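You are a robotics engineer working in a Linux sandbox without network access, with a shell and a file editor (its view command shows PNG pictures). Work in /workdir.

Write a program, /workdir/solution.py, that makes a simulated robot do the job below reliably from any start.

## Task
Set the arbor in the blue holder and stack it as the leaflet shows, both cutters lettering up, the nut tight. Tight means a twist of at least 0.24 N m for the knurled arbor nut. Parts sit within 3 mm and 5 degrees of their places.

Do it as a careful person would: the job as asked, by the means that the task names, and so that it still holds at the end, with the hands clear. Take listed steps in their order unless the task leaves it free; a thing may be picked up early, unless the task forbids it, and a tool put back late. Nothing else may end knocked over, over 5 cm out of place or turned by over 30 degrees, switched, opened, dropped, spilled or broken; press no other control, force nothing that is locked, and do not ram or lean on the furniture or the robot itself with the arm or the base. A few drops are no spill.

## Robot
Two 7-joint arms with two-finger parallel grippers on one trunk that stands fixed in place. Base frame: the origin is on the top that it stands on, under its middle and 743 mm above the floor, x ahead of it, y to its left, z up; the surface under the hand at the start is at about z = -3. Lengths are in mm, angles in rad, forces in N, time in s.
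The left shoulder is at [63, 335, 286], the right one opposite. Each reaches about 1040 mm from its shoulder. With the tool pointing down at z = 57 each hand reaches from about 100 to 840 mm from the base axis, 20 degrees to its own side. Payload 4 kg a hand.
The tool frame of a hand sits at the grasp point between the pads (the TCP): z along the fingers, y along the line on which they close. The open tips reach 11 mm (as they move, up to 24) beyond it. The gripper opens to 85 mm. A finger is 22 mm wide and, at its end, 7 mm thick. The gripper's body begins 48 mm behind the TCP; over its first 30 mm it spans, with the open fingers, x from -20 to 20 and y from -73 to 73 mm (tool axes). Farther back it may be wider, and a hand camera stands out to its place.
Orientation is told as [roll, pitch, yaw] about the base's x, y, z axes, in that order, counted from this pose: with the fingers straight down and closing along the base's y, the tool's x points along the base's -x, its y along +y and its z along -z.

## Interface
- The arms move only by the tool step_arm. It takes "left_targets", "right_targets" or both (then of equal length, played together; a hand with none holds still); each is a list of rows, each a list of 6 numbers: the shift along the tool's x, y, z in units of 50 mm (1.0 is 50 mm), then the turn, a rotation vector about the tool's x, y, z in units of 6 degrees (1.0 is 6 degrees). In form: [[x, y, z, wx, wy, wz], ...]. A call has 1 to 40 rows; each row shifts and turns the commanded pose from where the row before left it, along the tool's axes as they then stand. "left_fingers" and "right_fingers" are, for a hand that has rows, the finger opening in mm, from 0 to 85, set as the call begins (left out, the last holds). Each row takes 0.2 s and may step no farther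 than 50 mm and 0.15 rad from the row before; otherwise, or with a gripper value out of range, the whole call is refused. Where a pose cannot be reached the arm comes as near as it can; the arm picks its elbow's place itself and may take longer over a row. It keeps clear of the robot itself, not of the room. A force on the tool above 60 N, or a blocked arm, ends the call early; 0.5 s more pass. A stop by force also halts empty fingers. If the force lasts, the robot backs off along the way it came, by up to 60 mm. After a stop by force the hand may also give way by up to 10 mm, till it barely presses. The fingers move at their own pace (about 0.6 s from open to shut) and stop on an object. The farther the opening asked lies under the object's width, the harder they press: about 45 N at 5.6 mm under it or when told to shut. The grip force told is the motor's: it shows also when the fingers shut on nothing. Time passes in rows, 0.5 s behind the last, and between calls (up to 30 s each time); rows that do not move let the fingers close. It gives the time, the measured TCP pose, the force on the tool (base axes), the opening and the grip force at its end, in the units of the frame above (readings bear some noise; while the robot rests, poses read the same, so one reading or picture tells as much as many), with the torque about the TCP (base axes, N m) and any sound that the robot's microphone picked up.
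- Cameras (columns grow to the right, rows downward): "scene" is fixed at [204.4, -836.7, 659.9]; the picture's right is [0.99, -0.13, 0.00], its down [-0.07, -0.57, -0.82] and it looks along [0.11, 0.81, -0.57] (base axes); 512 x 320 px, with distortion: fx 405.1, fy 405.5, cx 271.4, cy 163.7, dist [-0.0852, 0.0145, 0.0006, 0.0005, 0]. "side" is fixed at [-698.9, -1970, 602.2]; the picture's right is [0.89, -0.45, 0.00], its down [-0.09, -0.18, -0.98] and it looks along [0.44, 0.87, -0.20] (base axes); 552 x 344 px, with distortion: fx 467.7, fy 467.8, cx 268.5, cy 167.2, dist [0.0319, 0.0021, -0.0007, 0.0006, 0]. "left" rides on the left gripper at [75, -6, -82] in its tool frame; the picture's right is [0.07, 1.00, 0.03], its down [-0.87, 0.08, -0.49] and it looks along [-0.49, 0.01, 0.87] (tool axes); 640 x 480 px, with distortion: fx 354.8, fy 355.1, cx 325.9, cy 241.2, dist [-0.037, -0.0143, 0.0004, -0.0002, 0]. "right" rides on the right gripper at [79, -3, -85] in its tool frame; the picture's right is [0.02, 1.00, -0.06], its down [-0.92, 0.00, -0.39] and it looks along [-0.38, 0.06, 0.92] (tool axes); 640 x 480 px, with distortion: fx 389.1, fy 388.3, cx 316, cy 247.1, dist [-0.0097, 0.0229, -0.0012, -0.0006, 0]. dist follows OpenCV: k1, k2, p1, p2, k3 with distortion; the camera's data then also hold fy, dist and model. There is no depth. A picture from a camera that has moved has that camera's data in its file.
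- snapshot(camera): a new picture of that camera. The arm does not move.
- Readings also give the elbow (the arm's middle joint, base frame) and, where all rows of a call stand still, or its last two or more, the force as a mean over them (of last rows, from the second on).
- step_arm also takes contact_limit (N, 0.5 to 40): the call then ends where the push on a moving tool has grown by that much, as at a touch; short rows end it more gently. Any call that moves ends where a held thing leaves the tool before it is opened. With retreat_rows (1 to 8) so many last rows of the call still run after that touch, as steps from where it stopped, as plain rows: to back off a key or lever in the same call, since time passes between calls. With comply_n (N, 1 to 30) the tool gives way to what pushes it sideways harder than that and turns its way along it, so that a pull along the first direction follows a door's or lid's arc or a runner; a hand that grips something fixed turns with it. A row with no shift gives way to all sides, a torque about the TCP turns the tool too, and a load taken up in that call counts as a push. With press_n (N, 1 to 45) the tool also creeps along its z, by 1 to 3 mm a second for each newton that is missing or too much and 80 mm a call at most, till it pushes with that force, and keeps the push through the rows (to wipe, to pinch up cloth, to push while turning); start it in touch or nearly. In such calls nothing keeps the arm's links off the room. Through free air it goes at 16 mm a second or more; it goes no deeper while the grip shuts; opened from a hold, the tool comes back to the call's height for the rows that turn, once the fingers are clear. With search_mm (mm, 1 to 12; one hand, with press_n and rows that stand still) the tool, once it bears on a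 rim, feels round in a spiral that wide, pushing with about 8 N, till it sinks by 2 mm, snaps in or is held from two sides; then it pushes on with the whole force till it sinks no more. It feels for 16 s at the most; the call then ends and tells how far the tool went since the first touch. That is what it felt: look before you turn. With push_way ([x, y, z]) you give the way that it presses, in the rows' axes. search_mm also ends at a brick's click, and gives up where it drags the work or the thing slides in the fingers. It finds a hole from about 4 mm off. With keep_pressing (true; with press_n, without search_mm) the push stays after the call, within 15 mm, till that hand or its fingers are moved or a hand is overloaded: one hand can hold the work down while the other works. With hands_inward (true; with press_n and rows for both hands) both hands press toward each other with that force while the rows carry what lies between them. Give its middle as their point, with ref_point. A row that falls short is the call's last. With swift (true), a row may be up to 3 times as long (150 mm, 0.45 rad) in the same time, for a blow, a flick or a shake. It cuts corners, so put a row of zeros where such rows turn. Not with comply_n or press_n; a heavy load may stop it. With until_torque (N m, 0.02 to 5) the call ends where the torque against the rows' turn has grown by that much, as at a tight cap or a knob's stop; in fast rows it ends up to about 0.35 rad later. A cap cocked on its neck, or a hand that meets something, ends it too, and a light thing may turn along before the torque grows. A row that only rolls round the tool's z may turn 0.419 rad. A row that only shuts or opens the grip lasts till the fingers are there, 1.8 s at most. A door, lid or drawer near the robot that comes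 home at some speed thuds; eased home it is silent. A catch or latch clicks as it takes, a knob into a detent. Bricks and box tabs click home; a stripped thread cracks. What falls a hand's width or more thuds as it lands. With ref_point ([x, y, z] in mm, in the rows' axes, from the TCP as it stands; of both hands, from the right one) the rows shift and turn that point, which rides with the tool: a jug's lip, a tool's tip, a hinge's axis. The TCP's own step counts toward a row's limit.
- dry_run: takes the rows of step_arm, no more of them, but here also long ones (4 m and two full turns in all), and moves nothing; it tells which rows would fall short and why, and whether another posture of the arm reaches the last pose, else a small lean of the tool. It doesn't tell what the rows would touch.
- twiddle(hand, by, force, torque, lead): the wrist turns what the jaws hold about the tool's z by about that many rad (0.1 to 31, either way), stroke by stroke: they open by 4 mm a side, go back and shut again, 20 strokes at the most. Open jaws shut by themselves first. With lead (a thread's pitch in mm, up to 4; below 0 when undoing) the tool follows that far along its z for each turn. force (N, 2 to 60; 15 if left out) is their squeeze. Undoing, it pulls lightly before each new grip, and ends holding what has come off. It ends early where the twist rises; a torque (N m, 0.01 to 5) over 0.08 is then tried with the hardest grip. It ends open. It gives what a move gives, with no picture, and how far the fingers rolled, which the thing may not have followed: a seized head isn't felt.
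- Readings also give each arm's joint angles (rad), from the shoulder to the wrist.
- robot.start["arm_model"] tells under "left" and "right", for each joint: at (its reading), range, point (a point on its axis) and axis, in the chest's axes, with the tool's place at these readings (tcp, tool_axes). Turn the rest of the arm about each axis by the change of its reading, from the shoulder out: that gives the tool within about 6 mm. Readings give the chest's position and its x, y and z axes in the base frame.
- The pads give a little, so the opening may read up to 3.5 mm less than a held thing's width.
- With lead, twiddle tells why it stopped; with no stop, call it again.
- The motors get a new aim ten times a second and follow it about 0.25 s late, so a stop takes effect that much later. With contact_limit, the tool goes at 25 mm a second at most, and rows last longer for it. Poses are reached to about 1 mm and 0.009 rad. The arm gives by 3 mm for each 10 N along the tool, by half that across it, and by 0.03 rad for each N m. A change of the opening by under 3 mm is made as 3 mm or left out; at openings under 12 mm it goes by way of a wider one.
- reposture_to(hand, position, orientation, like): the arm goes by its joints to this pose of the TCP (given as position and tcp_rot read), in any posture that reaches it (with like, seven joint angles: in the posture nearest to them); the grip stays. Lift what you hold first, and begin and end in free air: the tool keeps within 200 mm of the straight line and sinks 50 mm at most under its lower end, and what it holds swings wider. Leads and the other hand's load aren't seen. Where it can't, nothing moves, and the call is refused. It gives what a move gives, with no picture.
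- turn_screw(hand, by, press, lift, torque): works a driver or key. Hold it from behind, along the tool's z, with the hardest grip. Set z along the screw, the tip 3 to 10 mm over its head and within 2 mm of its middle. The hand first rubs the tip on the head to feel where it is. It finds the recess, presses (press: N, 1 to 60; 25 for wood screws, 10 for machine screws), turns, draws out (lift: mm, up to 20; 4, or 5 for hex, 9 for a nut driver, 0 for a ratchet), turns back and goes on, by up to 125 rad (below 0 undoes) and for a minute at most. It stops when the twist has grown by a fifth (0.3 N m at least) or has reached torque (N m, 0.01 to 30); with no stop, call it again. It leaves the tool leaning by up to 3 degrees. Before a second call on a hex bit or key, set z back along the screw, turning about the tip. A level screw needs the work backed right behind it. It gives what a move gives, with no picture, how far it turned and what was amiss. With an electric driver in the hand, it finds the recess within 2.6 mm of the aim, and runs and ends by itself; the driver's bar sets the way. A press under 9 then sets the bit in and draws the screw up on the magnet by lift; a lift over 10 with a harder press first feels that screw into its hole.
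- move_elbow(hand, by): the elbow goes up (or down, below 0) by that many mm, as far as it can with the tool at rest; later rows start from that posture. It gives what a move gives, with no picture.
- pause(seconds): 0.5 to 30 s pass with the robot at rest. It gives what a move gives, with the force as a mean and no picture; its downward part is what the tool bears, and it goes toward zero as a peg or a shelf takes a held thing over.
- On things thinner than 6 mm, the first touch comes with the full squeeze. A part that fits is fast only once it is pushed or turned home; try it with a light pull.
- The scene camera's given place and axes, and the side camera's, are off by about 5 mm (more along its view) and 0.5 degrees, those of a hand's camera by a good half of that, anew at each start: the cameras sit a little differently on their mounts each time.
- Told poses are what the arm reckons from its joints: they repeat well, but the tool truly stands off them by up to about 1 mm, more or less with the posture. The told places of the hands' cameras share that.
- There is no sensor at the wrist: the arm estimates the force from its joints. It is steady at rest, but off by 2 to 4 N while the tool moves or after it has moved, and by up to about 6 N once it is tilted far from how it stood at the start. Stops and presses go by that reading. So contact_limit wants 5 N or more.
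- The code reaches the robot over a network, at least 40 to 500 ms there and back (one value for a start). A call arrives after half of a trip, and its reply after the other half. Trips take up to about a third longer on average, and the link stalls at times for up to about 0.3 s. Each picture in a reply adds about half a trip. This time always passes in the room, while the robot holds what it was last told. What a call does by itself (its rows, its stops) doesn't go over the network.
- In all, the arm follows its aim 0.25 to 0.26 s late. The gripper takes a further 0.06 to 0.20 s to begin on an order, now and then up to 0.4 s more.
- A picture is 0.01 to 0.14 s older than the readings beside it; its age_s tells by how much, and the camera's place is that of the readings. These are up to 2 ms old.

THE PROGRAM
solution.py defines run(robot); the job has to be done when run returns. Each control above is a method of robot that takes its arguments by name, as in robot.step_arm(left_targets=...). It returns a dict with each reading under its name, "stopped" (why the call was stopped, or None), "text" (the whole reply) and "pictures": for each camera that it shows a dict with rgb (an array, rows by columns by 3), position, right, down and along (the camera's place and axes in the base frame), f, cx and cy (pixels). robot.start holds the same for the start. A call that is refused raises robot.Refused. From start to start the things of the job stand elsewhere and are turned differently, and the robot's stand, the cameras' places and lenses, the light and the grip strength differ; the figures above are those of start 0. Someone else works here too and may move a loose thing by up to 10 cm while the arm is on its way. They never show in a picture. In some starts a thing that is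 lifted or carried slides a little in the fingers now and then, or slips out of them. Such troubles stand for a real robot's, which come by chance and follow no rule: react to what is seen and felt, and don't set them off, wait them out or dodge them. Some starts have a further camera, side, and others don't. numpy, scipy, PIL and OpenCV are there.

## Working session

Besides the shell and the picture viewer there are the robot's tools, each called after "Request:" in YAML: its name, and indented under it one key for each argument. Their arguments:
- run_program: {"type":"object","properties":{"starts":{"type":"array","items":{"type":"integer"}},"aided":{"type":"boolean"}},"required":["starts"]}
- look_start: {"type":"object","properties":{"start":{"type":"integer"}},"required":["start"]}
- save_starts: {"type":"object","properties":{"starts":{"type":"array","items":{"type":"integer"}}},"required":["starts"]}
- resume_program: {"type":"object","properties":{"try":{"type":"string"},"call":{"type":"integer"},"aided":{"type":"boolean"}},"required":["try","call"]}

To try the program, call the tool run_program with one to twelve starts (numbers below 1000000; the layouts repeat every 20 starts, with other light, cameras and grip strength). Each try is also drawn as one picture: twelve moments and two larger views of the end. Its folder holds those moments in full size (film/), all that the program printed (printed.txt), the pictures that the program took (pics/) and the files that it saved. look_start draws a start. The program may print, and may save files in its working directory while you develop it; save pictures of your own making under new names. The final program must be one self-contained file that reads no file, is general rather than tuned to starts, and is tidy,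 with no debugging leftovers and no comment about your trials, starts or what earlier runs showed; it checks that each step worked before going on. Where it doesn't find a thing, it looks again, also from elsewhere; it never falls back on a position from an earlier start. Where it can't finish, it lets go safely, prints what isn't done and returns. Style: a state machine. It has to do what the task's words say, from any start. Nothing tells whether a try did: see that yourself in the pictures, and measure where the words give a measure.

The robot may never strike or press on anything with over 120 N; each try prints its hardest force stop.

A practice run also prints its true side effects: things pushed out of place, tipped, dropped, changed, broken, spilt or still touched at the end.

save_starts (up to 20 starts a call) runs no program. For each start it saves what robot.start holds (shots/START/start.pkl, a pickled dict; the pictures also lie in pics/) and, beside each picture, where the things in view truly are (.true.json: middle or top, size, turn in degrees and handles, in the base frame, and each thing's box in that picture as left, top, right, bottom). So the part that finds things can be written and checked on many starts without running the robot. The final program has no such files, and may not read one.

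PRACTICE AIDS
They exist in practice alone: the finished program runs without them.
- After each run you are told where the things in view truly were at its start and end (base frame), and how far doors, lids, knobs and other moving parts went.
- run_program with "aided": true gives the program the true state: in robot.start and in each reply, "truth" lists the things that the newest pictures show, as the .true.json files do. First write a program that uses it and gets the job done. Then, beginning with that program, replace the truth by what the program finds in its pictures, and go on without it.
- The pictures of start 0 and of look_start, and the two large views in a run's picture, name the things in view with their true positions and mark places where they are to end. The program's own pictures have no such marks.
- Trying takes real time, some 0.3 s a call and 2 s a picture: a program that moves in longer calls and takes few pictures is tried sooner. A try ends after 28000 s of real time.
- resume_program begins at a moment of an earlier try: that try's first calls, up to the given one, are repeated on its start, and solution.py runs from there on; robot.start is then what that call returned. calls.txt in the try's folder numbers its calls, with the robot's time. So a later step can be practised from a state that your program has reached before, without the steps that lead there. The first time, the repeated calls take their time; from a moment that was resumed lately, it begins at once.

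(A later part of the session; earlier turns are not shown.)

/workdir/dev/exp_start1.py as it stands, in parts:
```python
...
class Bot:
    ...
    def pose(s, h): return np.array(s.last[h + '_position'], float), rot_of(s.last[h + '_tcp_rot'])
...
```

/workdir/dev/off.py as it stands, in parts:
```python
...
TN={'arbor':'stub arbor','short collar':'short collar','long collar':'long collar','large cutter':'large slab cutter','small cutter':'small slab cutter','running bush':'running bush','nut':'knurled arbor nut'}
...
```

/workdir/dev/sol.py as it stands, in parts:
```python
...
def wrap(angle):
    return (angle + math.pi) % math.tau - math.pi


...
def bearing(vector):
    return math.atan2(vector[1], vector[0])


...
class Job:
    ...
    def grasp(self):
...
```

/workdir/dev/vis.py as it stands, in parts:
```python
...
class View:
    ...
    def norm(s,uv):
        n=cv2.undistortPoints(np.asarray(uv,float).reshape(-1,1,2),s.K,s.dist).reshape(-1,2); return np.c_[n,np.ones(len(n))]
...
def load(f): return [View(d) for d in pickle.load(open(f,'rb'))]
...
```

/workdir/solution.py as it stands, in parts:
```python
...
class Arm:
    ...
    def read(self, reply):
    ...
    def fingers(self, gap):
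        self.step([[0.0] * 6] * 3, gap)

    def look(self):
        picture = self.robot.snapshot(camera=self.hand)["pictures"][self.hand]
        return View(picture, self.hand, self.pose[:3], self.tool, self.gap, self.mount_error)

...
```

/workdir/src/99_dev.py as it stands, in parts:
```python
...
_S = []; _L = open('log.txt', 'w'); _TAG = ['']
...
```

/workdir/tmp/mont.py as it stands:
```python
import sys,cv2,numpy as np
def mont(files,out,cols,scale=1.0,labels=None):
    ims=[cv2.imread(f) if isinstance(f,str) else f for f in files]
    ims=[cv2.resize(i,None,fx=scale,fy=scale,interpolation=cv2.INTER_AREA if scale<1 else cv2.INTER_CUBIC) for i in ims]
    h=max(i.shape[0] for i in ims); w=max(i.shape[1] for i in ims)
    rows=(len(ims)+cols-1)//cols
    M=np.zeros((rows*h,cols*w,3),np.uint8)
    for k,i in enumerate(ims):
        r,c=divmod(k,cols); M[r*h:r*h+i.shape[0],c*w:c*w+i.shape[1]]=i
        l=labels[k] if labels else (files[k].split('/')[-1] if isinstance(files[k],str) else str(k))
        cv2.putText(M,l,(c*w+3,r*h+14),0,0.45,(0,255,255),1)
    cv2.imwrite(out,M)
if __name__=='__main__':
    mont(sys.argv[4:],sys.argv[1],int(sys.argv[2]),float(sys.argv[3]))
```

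View /workdir/tmp/m1.png

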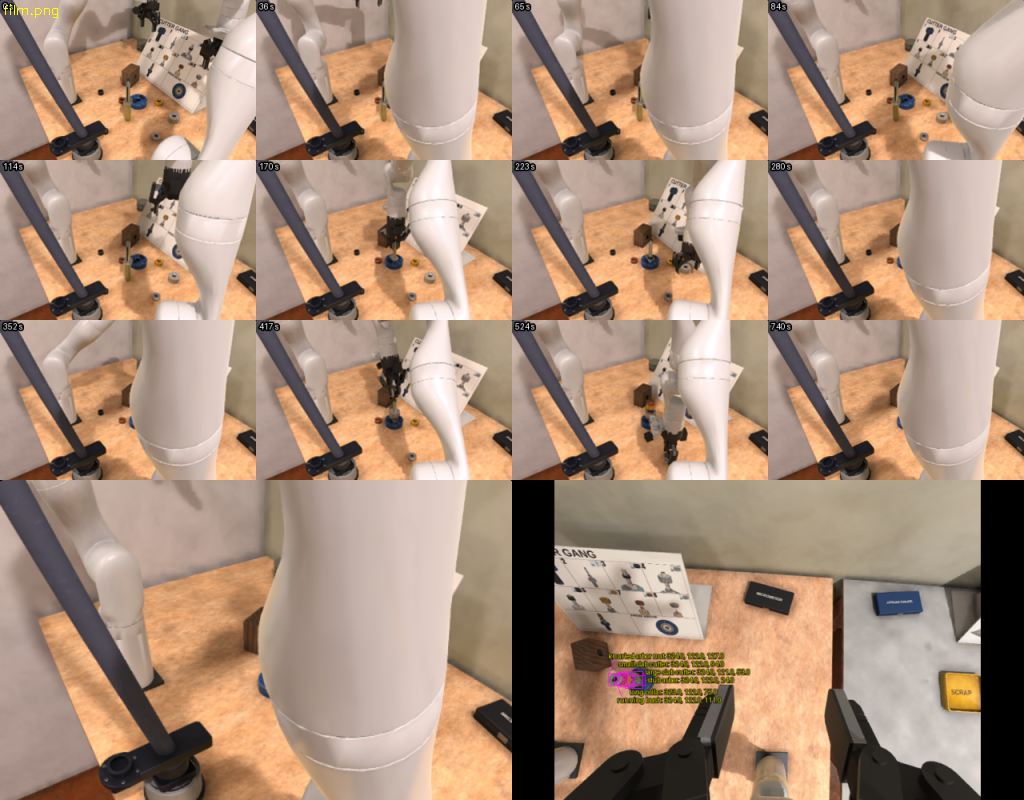

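Request:
run_program:
  starts: [21,23,24,25,26,30,33,34]
  aided: true

```text
start 21: the program ran to its end; ended at 552 s after 280 calls; force stops 0; side effects: none; picture: runs/017_start21/film.png
truly, at the start (base frame, mm): stub arbor middle [382.0, 52.0, 102.0], turned 88.0 degrees; short collar middle [206.0, 367.0, 3.0], turned 107.0 degrees; large slab cutter middle [232.0, -283.0, 10.0], turned 48.0 degrees; long collar middle [204.0, 21.0, 7.0], turned 159.0 degrees; small slab cutter middle [4.0, -106.0, 7.0], turned 129.0 degrees; running bush middle [304.0, -41.0, 4.0], turned 45.0 degrees; knurled arbor nut middle [217.0, 152.0, 6.0], turned -172.0 degrees; leaflet middle [555.0, 64.0, 132.0], turned -89.0 degrees; arbor block middle [360.0, 173.0, 24.0], turned -39.0 degrees; micrometer case middle [542.0, -418.0, 13.0], turned -64.0 degrees
truly, at the end (base frame, mm): stub arbor middle [288.0, 41.0, 30.0], turned 81.0 degrees; short collar middle [288.0, 40.0, 41.0], turned 84.0 degrees; large slab cutter middle [288.0, 41.0, 60.0], turned 83.0 degrees; long collar middle [229.0, 46.0, 11.0], turned 142.0 degrees; small slab cutter middle [4.0, -106.0, 7.0], turned 129.0 degrees; running bush middle [304.0, -41.0, 4.0], turned 45.0 degrees; knurled arbor nut middle [217.0, 152.0, 6.0], turned -172.0 degrees; arbor block middle [360.0, 173.0, 24.0], turned -39.0 degrees; leaflet middle [555.0, 64.0, 132.0], turned -89.0 degrees
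carry: the right hand did not arrive: stopped in row 5 (right hand): the held thing left the tool; the commanded pose is now the measured one
choose: the long collar is not to be seen
choose: the long collar is not to be seen
choose: the long collar is not to be seen
real 567 pics 107

start 23: the program ran to its end; ended at 455 s after 229 calls; force stops 0; side effects: none; picture: runs/017_start23/film.png
truly, at the start (base frame, mm): stub arbor middle [210.0, 243.0, 98.0], turned -169.0 degrees; short collar middle [327.0, -77.0, -1.0], turned -156.0 degrees; large slab cutter middle [266.0, -266.0, 6.0], turned -112.0 degrees; long collar middle [123.0, -172.0, 3.0], turned -152.0 degrees; small slab cutter middle [18.0, 148.0, 3.0], turned 136.0 degrees; running bush middle [364.0, -252.0, 0.0], turned 93.0 degrees; knurled arbor nut middle [192.0, -185.0, 2.0], turned 159.0 degrees; leaflet middle [513.0, -104.0, 128.0], turned -91.0 degrees; arbor block middle [306.0, 123.0, 20.0], turned -133.0 degrees; micrometer case middle [540.0, -561.0, 9.0], turned 42.0 degrees; anti-seize paste tin middle [531.0, 384.0, 27.0], turned -49.0 degrees
truly, at the end (base frame, mm): stub arbor middle [227.0, -78.0, 26.0], turned -89.0 degrees; large slab cutter middle [227.0, -78.0, 56.0], turned -88.0 degrees; long collar middle [227.0, -78.0, 78.0], turned -87.0 degrees; small slab cutter middle [39.0, 99.0, 3.0], turned 148.0 degrees; running bush middle [364.0, -252.0, 0.0], turned 93.0 degrees; knurled arbor nut middle [192.0, -185.0, 2.0], turned 159.0 degrees; arbor block middle [306.0, 123.0, 20.0], turned -133.0 degrees
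grasp: the large cutter is not where it was
carry: the right hand did not arrive: stopped in row 7 (right hand): the held thing left the tool; the commanded pose is now the measured one
real 482 pics 78

start 24: the program ran to its end; ended at 216 s after 86 calls; force stops 0; side effects: arbor collar short is still touched; picture: runs/017_start24/film.png
truly, at the start (base frame, mm): stub arbor middle [457.0, 27.0, 104.0], turned -172.0 degrees; short collar middle [332.0, -86.0, 5.0], turned 49.0 degrees; large slab cutter middle [433.0, -136.0, 12.0], turned -6.0 degrees; long collar middle [97.0, -32.0, 9.0], turned -142.0 degrees; small slab cutter middle [192.0, -106.0, 9.0], turned -32.0 degrees; running bush middle [155.0, 111.0, 6.0], turned 1.0 degrees; knurled arbor nut middle [183.0, -234.0, 8.0], turned 106.0 degrees; leaflet middle [582.0, -105.0, 134.0], turned -103.0 degrees; arbor block middle [426.0, 163.0, 44.0], turned 97.0 degrees; micrometer case middle [471.0, -505.0, 14.0], turned -91.0 degrees
truly, at the end (base frame, mm): stub arbor middle [286.0, -36.0, 32.0], turned -104.0 degrees; short collar middle [286.0, -35.0, 123.0], turned -103.0 degrees; large slab cutter middle [433.0, -136.0, 12.0], turned -6.0 degrees; long collar middle [97.0, -32.0, 9.0], turned -142.0 degrees; small slab cutter middle [192.0, -106.0, 9.0], turned -32.0 degrees; running bush middle [155.0, 111.0, 6.0], turned 1.0 degrees; knurled arbor nut middle [183.0, -234.0, 8.0], turned 106.0 degrees; arbor block middle [426.0, 163.0, 44.0], turned 97.0 degrees; leaflet middle [582.0, -105.0, 134.0], turned -103.0 degrees
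fit: stuck
real 263 pics 33

start 25: the program ran to its end; ended at 567 s after 193 calls; force stops 0; side effects: none; picture: runs/017_start25/film.png
truly, at the start (base frame, mm): stub arbor middle [284.0, 186.0, 104.0], turned 35.0 degrees; short collar middle [305.0, -97.0, 5.0], turned 39.0 degrees; large slab cutter middle [411.0, -39.0, 12.0], turned 36.0 degrees; long collar middle [195.0, -44.0, 9.0], turned 87.0 degrees; small slab cutter middle [475.0, 101.0, 9.0], turned 111.0 degrees; running bush middle [548.0, 130.0, 6.0], turned -41.0 degrees; knurled arbor nut middle [202.0, 69.0, 8.0], turned -27.0 degrees; arbor block middle [384.0, 350.0, 26.0], turned -61.0 degrees; leaflet middle [692.0, 179.0, 126.0], turned -96.0 degrees; anti-seize paste tin middle [745.0, 552.0, 29.0], turned 53.0 degrees
truly, at the end (base frame, mm): stub arbor middle [365.0, 109.0, 32.0], turned 85.0 degrees; short collar middle [365.0, 109.0, 43.0], turned 84.0 degrees; large slab cutter middle [365.0, 109.0, 62.0], turned 85.0 degrees; long collar middle [365.0, 109.0, 84.0], turned 88.0 degrees; small slab cutter middle [365.0, 109.0, 103.0], turned 85.0 degrees; running bush middle [365.0, 109.0, 120.0], turned 45.0 degrees; knurled arbor nut middle [365.0, 109.0, 136.0], turned -48.0 degrees
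real 755 pics 69

start 26: the program ran to its end; ended at 581 s after 274 calls; force stops 0; side effects: none; picture: runs/017_start26/film.png
truly, at the start (base frame, mm): stub arbor middle [356.0, -76.0, 97.0], turned -81.0 degrees; short collar middle [317.0, -29.0, -2.0], turned -46.0 degrees; large slab cutter middle [229.0, -92.0, 5.0], turned -53.0 degrees; long collar middle [306.0, 61.0, 2.0], turned 141.0 degrees; small slab cutter middle [143.0, 87.0, 2.0], turned -156.0 degrees; running bush middle [32.0, 114.0, -1.0], turned -121.0 degrees; knurled arbor nut middle [308.0, 205.0, 1.0], turned -51.0 degrees; arbor block middle [449.0, 149.0, 37.0], turned -165.0 degrees; leaflet middle [477.0, -159.0, 116.0], turned -133.0 degrees
truly, at the end (base frame, mm): stub arbor middle [241.0, 36.0, 25.0], turned -135.0 degrees; short collar middle [241.0, 36.0, 36.0], turned -134.0 degrees; large slab cutter middle [241.0, 36.0, 55.0], turned -133.0 degrees; long collar middle [240.0, 36.0, 77.0], turned -136.0 degrees; small slab cutter middle [241.0, 36.0, 96.0], turned -134.0 degrees; running bush middle [56.0, 99.0, -1.0], turned -134.0 degrees; knurled arbor nut middle [308.0, 205.0, 1.0], turned -51.0 degrees; arbor block middle [449.0, 149.0, 37.0], turned -165.0 degrees
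carry: the right hand did not arrive: stopped in row 4 (right hand): the held thing left the tool; the commanded pose is now the measured one
grasp: the long collar is not where it was
carry: the right hand did not arrive: stopped in row 7 (right hand): the held thing left the tool; the commanded pose is now the measured one
real 625 pics 107

start 30: the program ran to its end; ended at 344 s after 177 calls; force stops 0; side effects: arbor bush is still touched; picture: runs/017_start30/film.png
truly, at the start (base frame, mm): 
truly, at the end (base frame, mm): stub arbor middle [277.0, 78.0, 28.0], turned -81.0 degrees; short collar middle [277.0, 78.0, 39.0], turned -79.0 degrees; large slab cutter middle [277.0, 78.0, 57.0], turned -81.0 degrees; long collar middle [277.0, 77.0, 79.0], turned -84.0 degrees; small slab cutter middle [277.0, 77.0, 99.0], turned -82.0 degrees; running bush middle [278.0, 76.0, 129.0], turned 0.0 degrees; knurled arbor nut middle [250.0, 148.0, 3.0], turned 90.0 degrees; arbor block middle [307.0, 253.0, 40.0], turned -138.0 degrees; leaflet middle [569.0, 157.0, 121.0], turned -84.0 degrees
fit: stuck
real 414 pics 64

start 33: the program ran to its end; ended at 631 s after 217 calls; force stops 0; side effects: none; picture: runs/017_start33/film.png
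truly, at the start (base frame, mm): stub arbor middle [199.0, 513.0, 100.0], turned -163.0 degrees; short collar middle [346.0, 19.0, 1.0], turned -97.0 degrees; large slab cutter middle [304.0, 114.0, 7.0], turned -80.0 degrees; long collar middle [177.0, 135.0, 4.0], turned 46.0 degrees; small slab cutter middle [403.0, 91.0, 5.0], turned -112.0 degrees; running bush middle [167.0, 218.0, 2.0], turned -111.0 degrees; knurled arbor nut middle [301.0, 9.0, 3.0], turned 82.0 degrees; anti-seize paste tin middle [451.0, 675.0, 25.0], turned -53.0 degrees; leaflet middle [538.0, 275.0, 137.0], turned -81.0 degrees; arbor block middle [236.0, 422.0, 22.0], turned -54.0 degrees
truly, at the end (base frame, mm): stub arbor middle [273.0, 196.0, 28.0], turned -78.0 degrees; short collar middle [274.0, 196.0, 38.0], turned -77.0 degrees; large slab cutter middle [274.0, 196.0, 57.0], turned -76.0 degrees; long collar middle [274.0, 196.0, 79.0], turned -76.0 degrees; small slab cutter middle [274.0, 196.0, 98.0], turned -78.0 degrees; running bush middle [273.0, 196.0, 115.0], turned 77.0 degrees; knurled arbor nut middle [273.0, 196.0, 131.0], turned -112.0 degrees
real 847 pics 69

start 34: the program ran to its end; ended at 334 s after 127 calls; force stops 0; side effects: arbor is still touched; picture: runs/017_start34/film.png
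truly, at the start (base frame, mm): stub arbor middle [443.0, 25.0, 98.0], turned -99.0 degrees; short collar middle [303.0, 69.0, -1.0], turned -41.0 degrees; large slab cutter middle [364.0, 80.0, 6.0], turned -124.0 degrees; long collar middle [511.0, 334.0, 3.0], turned -153.0 degrees; small slab cutter middle [239.0, -175.0, 3.0], turned 69.0 degrees; running bush middle [352.0, -124.0, 0.0], turned 138.0 degrees; knurled arbor nut middle [319.0, -16.0, 2.0], turned -8.0 degrees; arbor block middle [423.0, 341.0, 38.0], turned -102.0 degrees; leaflet middle [649.0, 161.0, 135.0], turned -99.0 degrees; micrometer case middle [588.0, -373.0, 8.0], turned -153.0 degrees
truly, at the end (base frame, mm): stub arbor middle [353.0, 161.0, 34.0], turned 77.0 degrees; short collar middle [303.0, 69.0, -1.0], turned -41.0 degrees; large slab cutter middle [364.0, 80.0, 6.0], turned -124.0 degrees; long collar middle [511.0, 334.0, 3.0], turned -153.0 degrees; small slab cutter middle [239.0, -175.0, 3.0], turned 69.0 degrees; running bush middle [352.0, -124.0, 0.0], turned 138.0 degrees; knurled arbor nut middle [319.0, -16.0, 2.0], turned -8.0 degrees; arbor block middle [423.0, 341.0, 38.0], turned -102.0 degrees; leaflet middle [649.0, 161.0, 135.0], turned -99.0 degrees
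carry: the right hand did not arrive: stopped in row 5 (right hand): the held thing left the tool; the commanded pose is now the measured one
fit: stuck
real 350 pics 50
```

```bash
cd /workdir; for d in runs/017_*; do s=${d##*start}; cp $d/shots.pkl data/r$s.pkl; cp $d/log.txt data/r$s.log; done; df -h . | tail -1
```

```text
/dev/vda        252G  3.3G   78G   5% /
```

```bash
cd /workdir
cat > tmp/l1.py <<'E'
import sys; sys.path.insert(0,'dev')
from off import *
# true pose of the part in work in the tool frame, for grasp..release shots
for s in sys.argv[1:]:
    D=pickle.load(open(f'data/r{s}.pkl','rb'));last=None
    for i,d in enumerate(D):
        st,n=d['tag'].split(' ',1)
        t=[t for t in d['truth'] or [] if t['name']==TN.get(n)]
        if st in('grasp','carry','fit','recover') and t:
            t=t[0];q=(np.array(t['centre'])-d['p'])@d['R'];y=math.degrees(wrap(math.radians(t['yaw'])-bearing(d['R'][:,0])))
            if st=='grasp': last=(q,y,t['tilt']);continue
            if np.linalg.norm(q-last[0])>2.2 or abs(y-last[1])>2 or abs(t['tilt']-last[2])>1: print(s,i,d['tag'],'d',q-last[0],'yaw %.0f'%(y-last[1]),'tilt',t['tilt'],'gap',d['gap'],'z',d['p'][2],t['size'])
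E
python3 tmp/l1.py 21 22 23 24 25 26 33 34; for s in 21 23 26 34; do echo == $s; grep -B3 -A4 "^   t.*left the tool" data/r$s.log | grep "^   t" | sed 's/  */ /g; s/q \[[^]]*\]//' | cut -c1-200; done; for s in 24 30 34; do echo == $s; grep -v "^   " data/r$s.log | tail -10; done; grep -h CAL data/r*.log | cut -c1-10 | xargs
```

```text
21 44 recover long collar d [ 34.26  11.84 135.4 ] yaw -17 tilt 90 gap 0.0 z 162.9 [28.0, 28.0, 19.0]
21 65 recover long collar d [-53.54  61.48 302.09] yaw -267 tilt 90 gap 85.3 z 329.6 [28.0, 28.0, 19.0]
21 86 recover long collar d [  10.29 -123.45  302.55] yaw 1 tilt 90 gap 85.3 z 329.5 [28.0, 28.0, 19.0]
22 61 carry large cutter d [ 0.34 -0.51 -0.2 ] yaw -359 tilt 0 gap 49.7 z 172.2 [50.0, 49.0, 25.0]
22 82 carry running bush d [ 0.83 -0.13  2.89] yaw 0 tilt 1 gap 33.7 z 171.8 [34.0, 34.0, 14.0]
23 77 recover small cutter d [-37.16 -39.15 165.8 ] yaw 11 tilt 0 gap 24.5 z 184.7 [40.0, 40.0, 20.0]
== 21
 t268.4 r [203.3 19.4 162.9] [1.124, 0.0] lean 0.000 g 0.0 F [-2.1 0.1 -0.4] T [ 0.08 -0.42 -0.15]  stopped in row 5 (right hand): the held thing left the tool; the commanded pose is now the measured 
 t270.5 r [203.4 19.5 163. ] [1.124, -0.002] lean 0.000 g 53.7 F [-1.7 0. -0.3] T [ 0.1 -0.34 -0.18]  
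== 23
 t454.8 r [ 17.2 148.2 184.7] [2.787, -0.002] lean 0.002 g 24.5 F [ 1.1 -0.6 0.3] T [ 0.15 0.18 -0.05]  stopped in row 7 (right hand): the held thing left the tool; the commanded pose is now the measu
== 26
 t191.3 r [316. -28.6 182.7] [-1.28, 0.0] lean 0.000 g 27.9 F [ 1.9 -1.1 -1.8] T [0.2 0.23 0. ]  
 t193.1 r [310.1 -24. 221.7] [-0.936, 0.007] lean 0.000 g 0.0 F [ 2.2 -0.8 -1.5] T [ 0.04 0.16 -0.04]  stopped in row 4 (right hand): the held thing left the tool; the commanded pose is now the measur
 t195.2 r [310. -24. 221.5] [-0.934, 0.007] lean 0.000 g 53.6 F [ 0.7 -1.5 -0.8] T [ 0.17 -0.09 -0.13]  
 t580.5 r [ 31.6 114.4 182.7] [0.678, 0.002] lean -0.002 g 21.7 F [ 0.7 1.6 -0.4] T [-0.21 0.13 -0.06]  stopped in row 7 (right hand): the held thing left the tool; the commanded pose is now the measu
== 34
 t169.5 r [442.5 25.2 263.5] [-1.311, 0.005] lean -0.002 g 0.0 F [ 2. 2.6 -1.8] T [-0.43 0.41 0.05]  stopped in row 5 (right hand): the held thing left the tool; the commanded pose is now the measured
 t172.2 r [442.6 25.2 263.4] [-1.309, 0.005] lean -0.000 g 42.8 F [ 1.8 2.3 -1.6] T [-0.39 0.38 0.03]  
== 24
NEAR [331.01 -85.62  -1.91] 0.44
SPUN 47 0.38
LOAD [-1.87  0.76  2.38] [-0.39 -1.6  -2.11] 0.48
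STATE carry short collar
LOAD [-2.7   0.34  3.56] [ 0.59 -2.53 -2.07] 0.45
LOAD [ 0.11  1.09 -0.16] [ 2.29 -5.03 -2.87] 0.34
STATE fit short collar
FIT True 30.0 [ 1.1  -1.1  78.25]
LOAD [ 0.49  1.27 -1.28] [ 2.97 -2.48  2.37] 0.24
TROUBLE stuck
== 30
NEAR [120.84 -14.16  -7.8 ] 0.56
SPUN -121 0.55
LOAD [-1.34  0.63  1.44] [ 1.03  0.16 -0.32] 0.63
STATE carry running bush
LOAD [-0.83  0.93  0.89] [-0.25 -1.13  0.07] 0.6
LOAD [-1.5   0.99  1.82] [ 0.06 -1.62 -0.02] 0.54
STATE fit running bush
FIT True 0.0 [-0.89  1.05 12.  ]
LOAD [ 2.31 -0.26 -3.89] [-0.79 -0.62  0.24] 0.32
TROUBLE stuck
== 34
NEAR [443.59  27.04  -6.05] 0.64
SPUN -101 0.57
LOAD [ 0.18  0.53 -0.17] [ 0.13 -0.02  0.36] 0.64
STATE carry arbor
LOAD [-0.12  0.36  0.47] [ 0.14  0.28 -0.14] 0.62
LOAD [-0.25  0.59  4.62] [0.09 0.18 4.18] 0.59
STATE fit arbor
FIT True 0 [ 0.44  1.76 13.5 ]
LOAD [ 1.83 -0.37  4.36] [-0.3  -1.3   4.73] 0.59
TROUBLE stuck
CAL -2.118 CAL -5.995 CAL -1.907 CAL -1.098 CAL -7.743 CAL -7.797 CAL -5.053 CAL -6.054Traceback (most recent call last):
  File "/workdir/tmp/l1.py", line 12, in <module>
    if np.linalg.norm(q-last[0])>2.2 or abs(y-last[1])>2 or abs(t['tilt']-last[2])>1: print(s,i,d['tag'],'d',q-last[0],'yaw %.0f'%(y-last[1]),'tilt',t['tilt'],'gap',d['gap'],'z',d['p'][2],t['size'])
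                        ~~~~^^^
TypeError: 'NoneType' object is not subscriptable
```

```bash
cd /workdir && python3 tmp/l1.py 25 26 33 34; cat > tmp/show.py <<'E'
import sys; sys.path.insert(0,'dev')
from off import *
o=[];L=[]
for a in sys.argv[3:]:
    s,ii=a.split(':');D=pickle.load(open(f'data/r{s}.pkl','rb'))
    for i in ii.split(','):
        d=D[int(i)];o.append(cv2.imdecode(d['png'],1)[...,::-1].copy());L.append(f'{s}:{i} '+d['tag'])
mont(o,'tmp/m1.png',int(sys.argv[1]),float(sys.argv[2]),L)
E
python3 tmp/show.py 5 0.6 24:-5,-4,-3,-2,-1 30:-5,-4,-3,-2,-1 34:-5,-4,-3,-2,-1 34:23 21:44 23:77 26:-1,31;  for s in 24 30; do grep "^   t" data/r$s.log | tail -4| sed 's/  */ /g' | cut -c1-170; done; grep -A8 "STATE recover" data/r34.log | head -0; grep "FOUND arbor" data/r34.log
```

```text
26 100 carry small cutter d [ 0.   0.5 -1.1] yaw -359 tilt 0 gap 39.7 z 170.4 [40.0, 40.0, 20.0]
26 101 fit small cutter d [ 0.48  0.36 -0.  ] yaw -360 tilt 0 gap 39.7 z 111.5 [40.0, 40.0, 20.0]
26 106 recover running bush d [  8.85  27.36 165.36] yaw -13 tilt 0 gap 21.7 z 182.7 [34.0, 34.0, 14.0]
33 59 carry running bush d [-2.26 -0.61  0.31] yaw 0 tilt 0 gap 33.2 z 174.5 [34.0, 34.0, 14.0]
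33 60 fit running bush d [-2.22 -0.51 -0.09] yaw -0 tilt 0 gap 33.2 z 135.1 [34.0, 34.0, 14.0]
33 67 fit nut d [ 2.68  0.49 -0.89] yaw -1 tilt 0 gap 33.6 z 156.4 [34.0, 34.0, 17.0]
34 23 recover arbor d [-2.18 -1.31 85.69] yaw -2 tilt 0 gap 0.0 z 263.5 [42.0, 32.0, 210.0]
34 48 carry arbor d [ 0.27 -0.38  6.  ] yaw -5 tilt 0 gap 16.0 z 227.9 [42.0, 32.0, 210.0]
34 49 fit arbor d [ 0.11 -0.47  5.5 ] yaw -5 tilt 0 gap 16.0 z 119.4 [42.0, 32.0, 210.0]
 t208.7 r [281.3 -32. 179. ] [2.622, -0.29] lean 0.000 g 28.1 F [ 0.1 -0.3 -0.5] T [-0.03 -0.05 0.07] q [ 0.84 0.36 -0.42 1.96 0.53 0.98 1.05] 
 t210.1 r [282.1 -32.6 179.9] [2.621, -0.298] lean -0.001 g 28.1 F [-0.7 -0.5 -1.5] T [-0.02 -0.18 0.07] q [ 0.85 0.36 -0.42 1.95 0.53 0.99 1.04] 
 t211.6 r [280.6 -32.8 179.9] [2.621, -0.298] lean -0.001 g 28.1 F [ 0.7 -0.7 -1. ] T [0.03 0.05 0.04] q [ 0.85 0.36 -0.42 1.96 0.53 0.99 1.04] 
 t215.3 r [282.2 -33.7 142.6] [2.62, -0.304] lean 0.005 g 28.1 F [ 1.6 -0.1 3.6] T [-0.19 -0.03 -0.01] q [ 0.9 0.43 -0.36 2.02 0.6 0.87 0.96] stopped in row 12 (right han
 t336.4 l [127.1 -17. 20.1] [-0.444, -0.3] lean 0.002 g 33.6 F [-0.6 1. -0.9] T [-0.01 -0.04 0.03] q [ 1.1 0.73 -0.13 1.97 -0.2 0.67 -0.6 ] 
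 t338.5 l [126.8 -16.6 182.6] [-0.444, -0.3] lean 0.002 g 33.6 F [-0.3 0.5 -1.1] T [-0.02 -0.17 -0.24] q [ 1.1 0.41 -0.13 1.83 -0.18 1.12 -0.69] 
 t341.2 l [280.9 70.7 173.5] [-1.046, -0.302] lean -0.003 g 33.6 F [0.2 0.7 0. ] T [-0.11 -0.11 0.12] q [ 0.83 0.46 -0.11 1.78 0.09 1.2 0.07] 
 t343.8 l [279.8 72.4 146.1] [-1.047, -0.3] lean 0.000 g 33.6 F [-1.2 3.3 0.2] T [-0.25 -0.2 -0.02] q [ 0.82 0.5 -0.11 1.83 0.1 1.12 0.07] stopped in row 10 (left hand): 
FOUND arbor [442.19  25.25  -6.05] -99 0.54
FOUND arbor [443.5   26.91  -6.05] -101 0.54
```

View /workdir/tmp/m1.png

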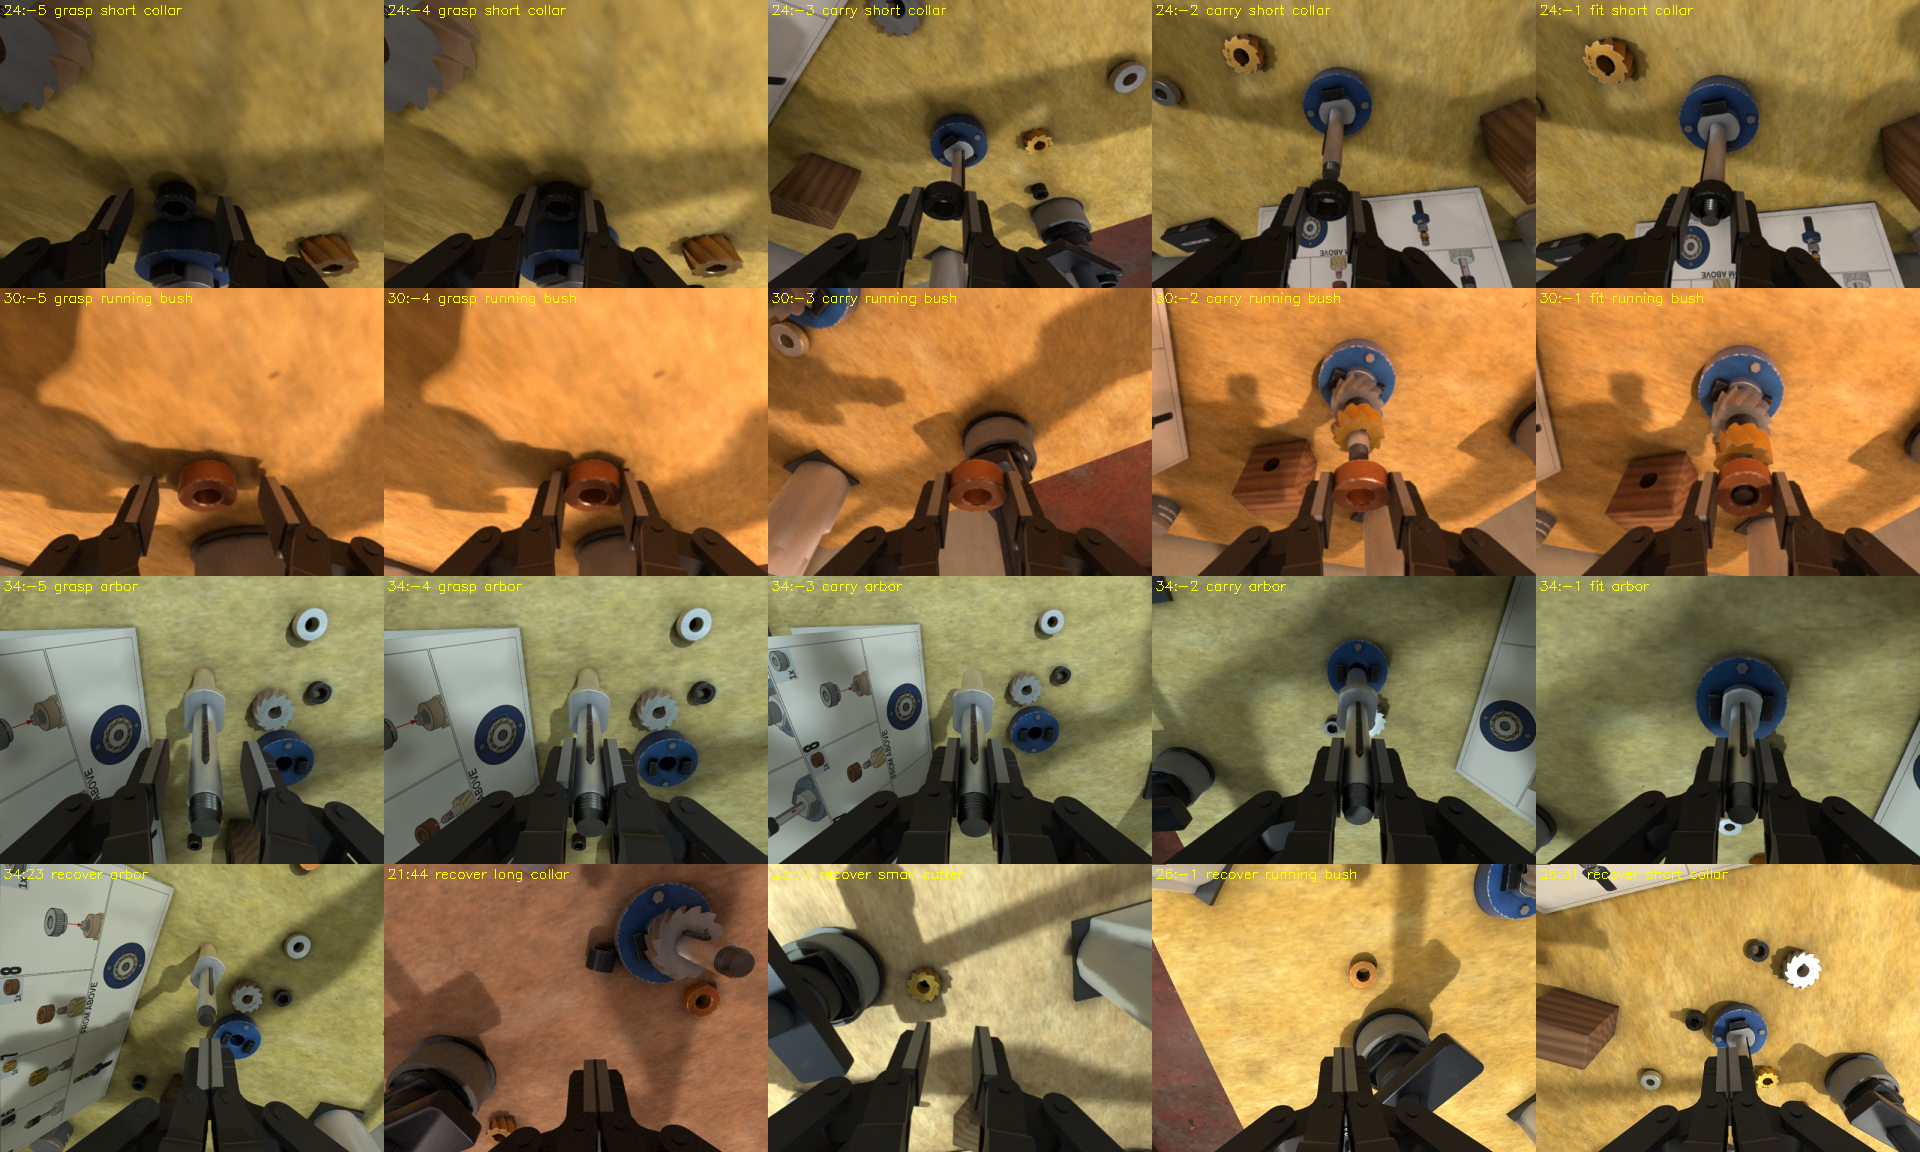

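```bash
cd /workdir && grep -n -B3 -A2 twiddle runs/017_start25/calls.txt | tr '\n' ';'; cat src/[0-6]*.py > solution.py; cat >> solution.py <<'E'
def run(robot):
    a=min((Arm(robot,h) for h in('left','right')),key=lambda a:a.pose[2])
    def yaw():
        a.look(); return [(t['name'][:5],t['yaw']) for t in _S[-1]['truth'] if t['name'][:4] in('knur','stub')]
    def roll(d,n):
        o=[];h=a.pose[3]
        for i in range(n):
            r=robot.step_arm(**{a.hand+'_targets':[[0,0,0,0,0,d/math.radians(6)],[0]*6,[0]*6]});a.read(r);o.append(f"{a.pose[3]-h:.3f}:{a.torque[2]:.2f}"+str(r.get('sound') or '')+str(r['stopped'] or ''))
        print(d,' '.join(o),yaw())
    print(a.hand,a.joints,yaw())
    roll(-0.03,3);roll(0.03,3)
    a.fingers(0);print(a.gap,a.force,a.torque)
    roll(-0.012,16)
    roll(-0.05,4)
    roll(0.05,4)
    roll(0.015,26)
    roll(0.06,8)
E
cat src/99_dev.py >> solution.py
```

```text
181-181 357.4 s snapshot;182-182 359.6 s step_arm;183-183 359.8 s snapshot;184:184 409.3 s twiddle;185:185 468.3 s twiddle;186:186 528.9 s twiddle;187:187 554.1 s twiddle;188-188 555.5 s step_arm;189-189 557.0 s step_arm;
```

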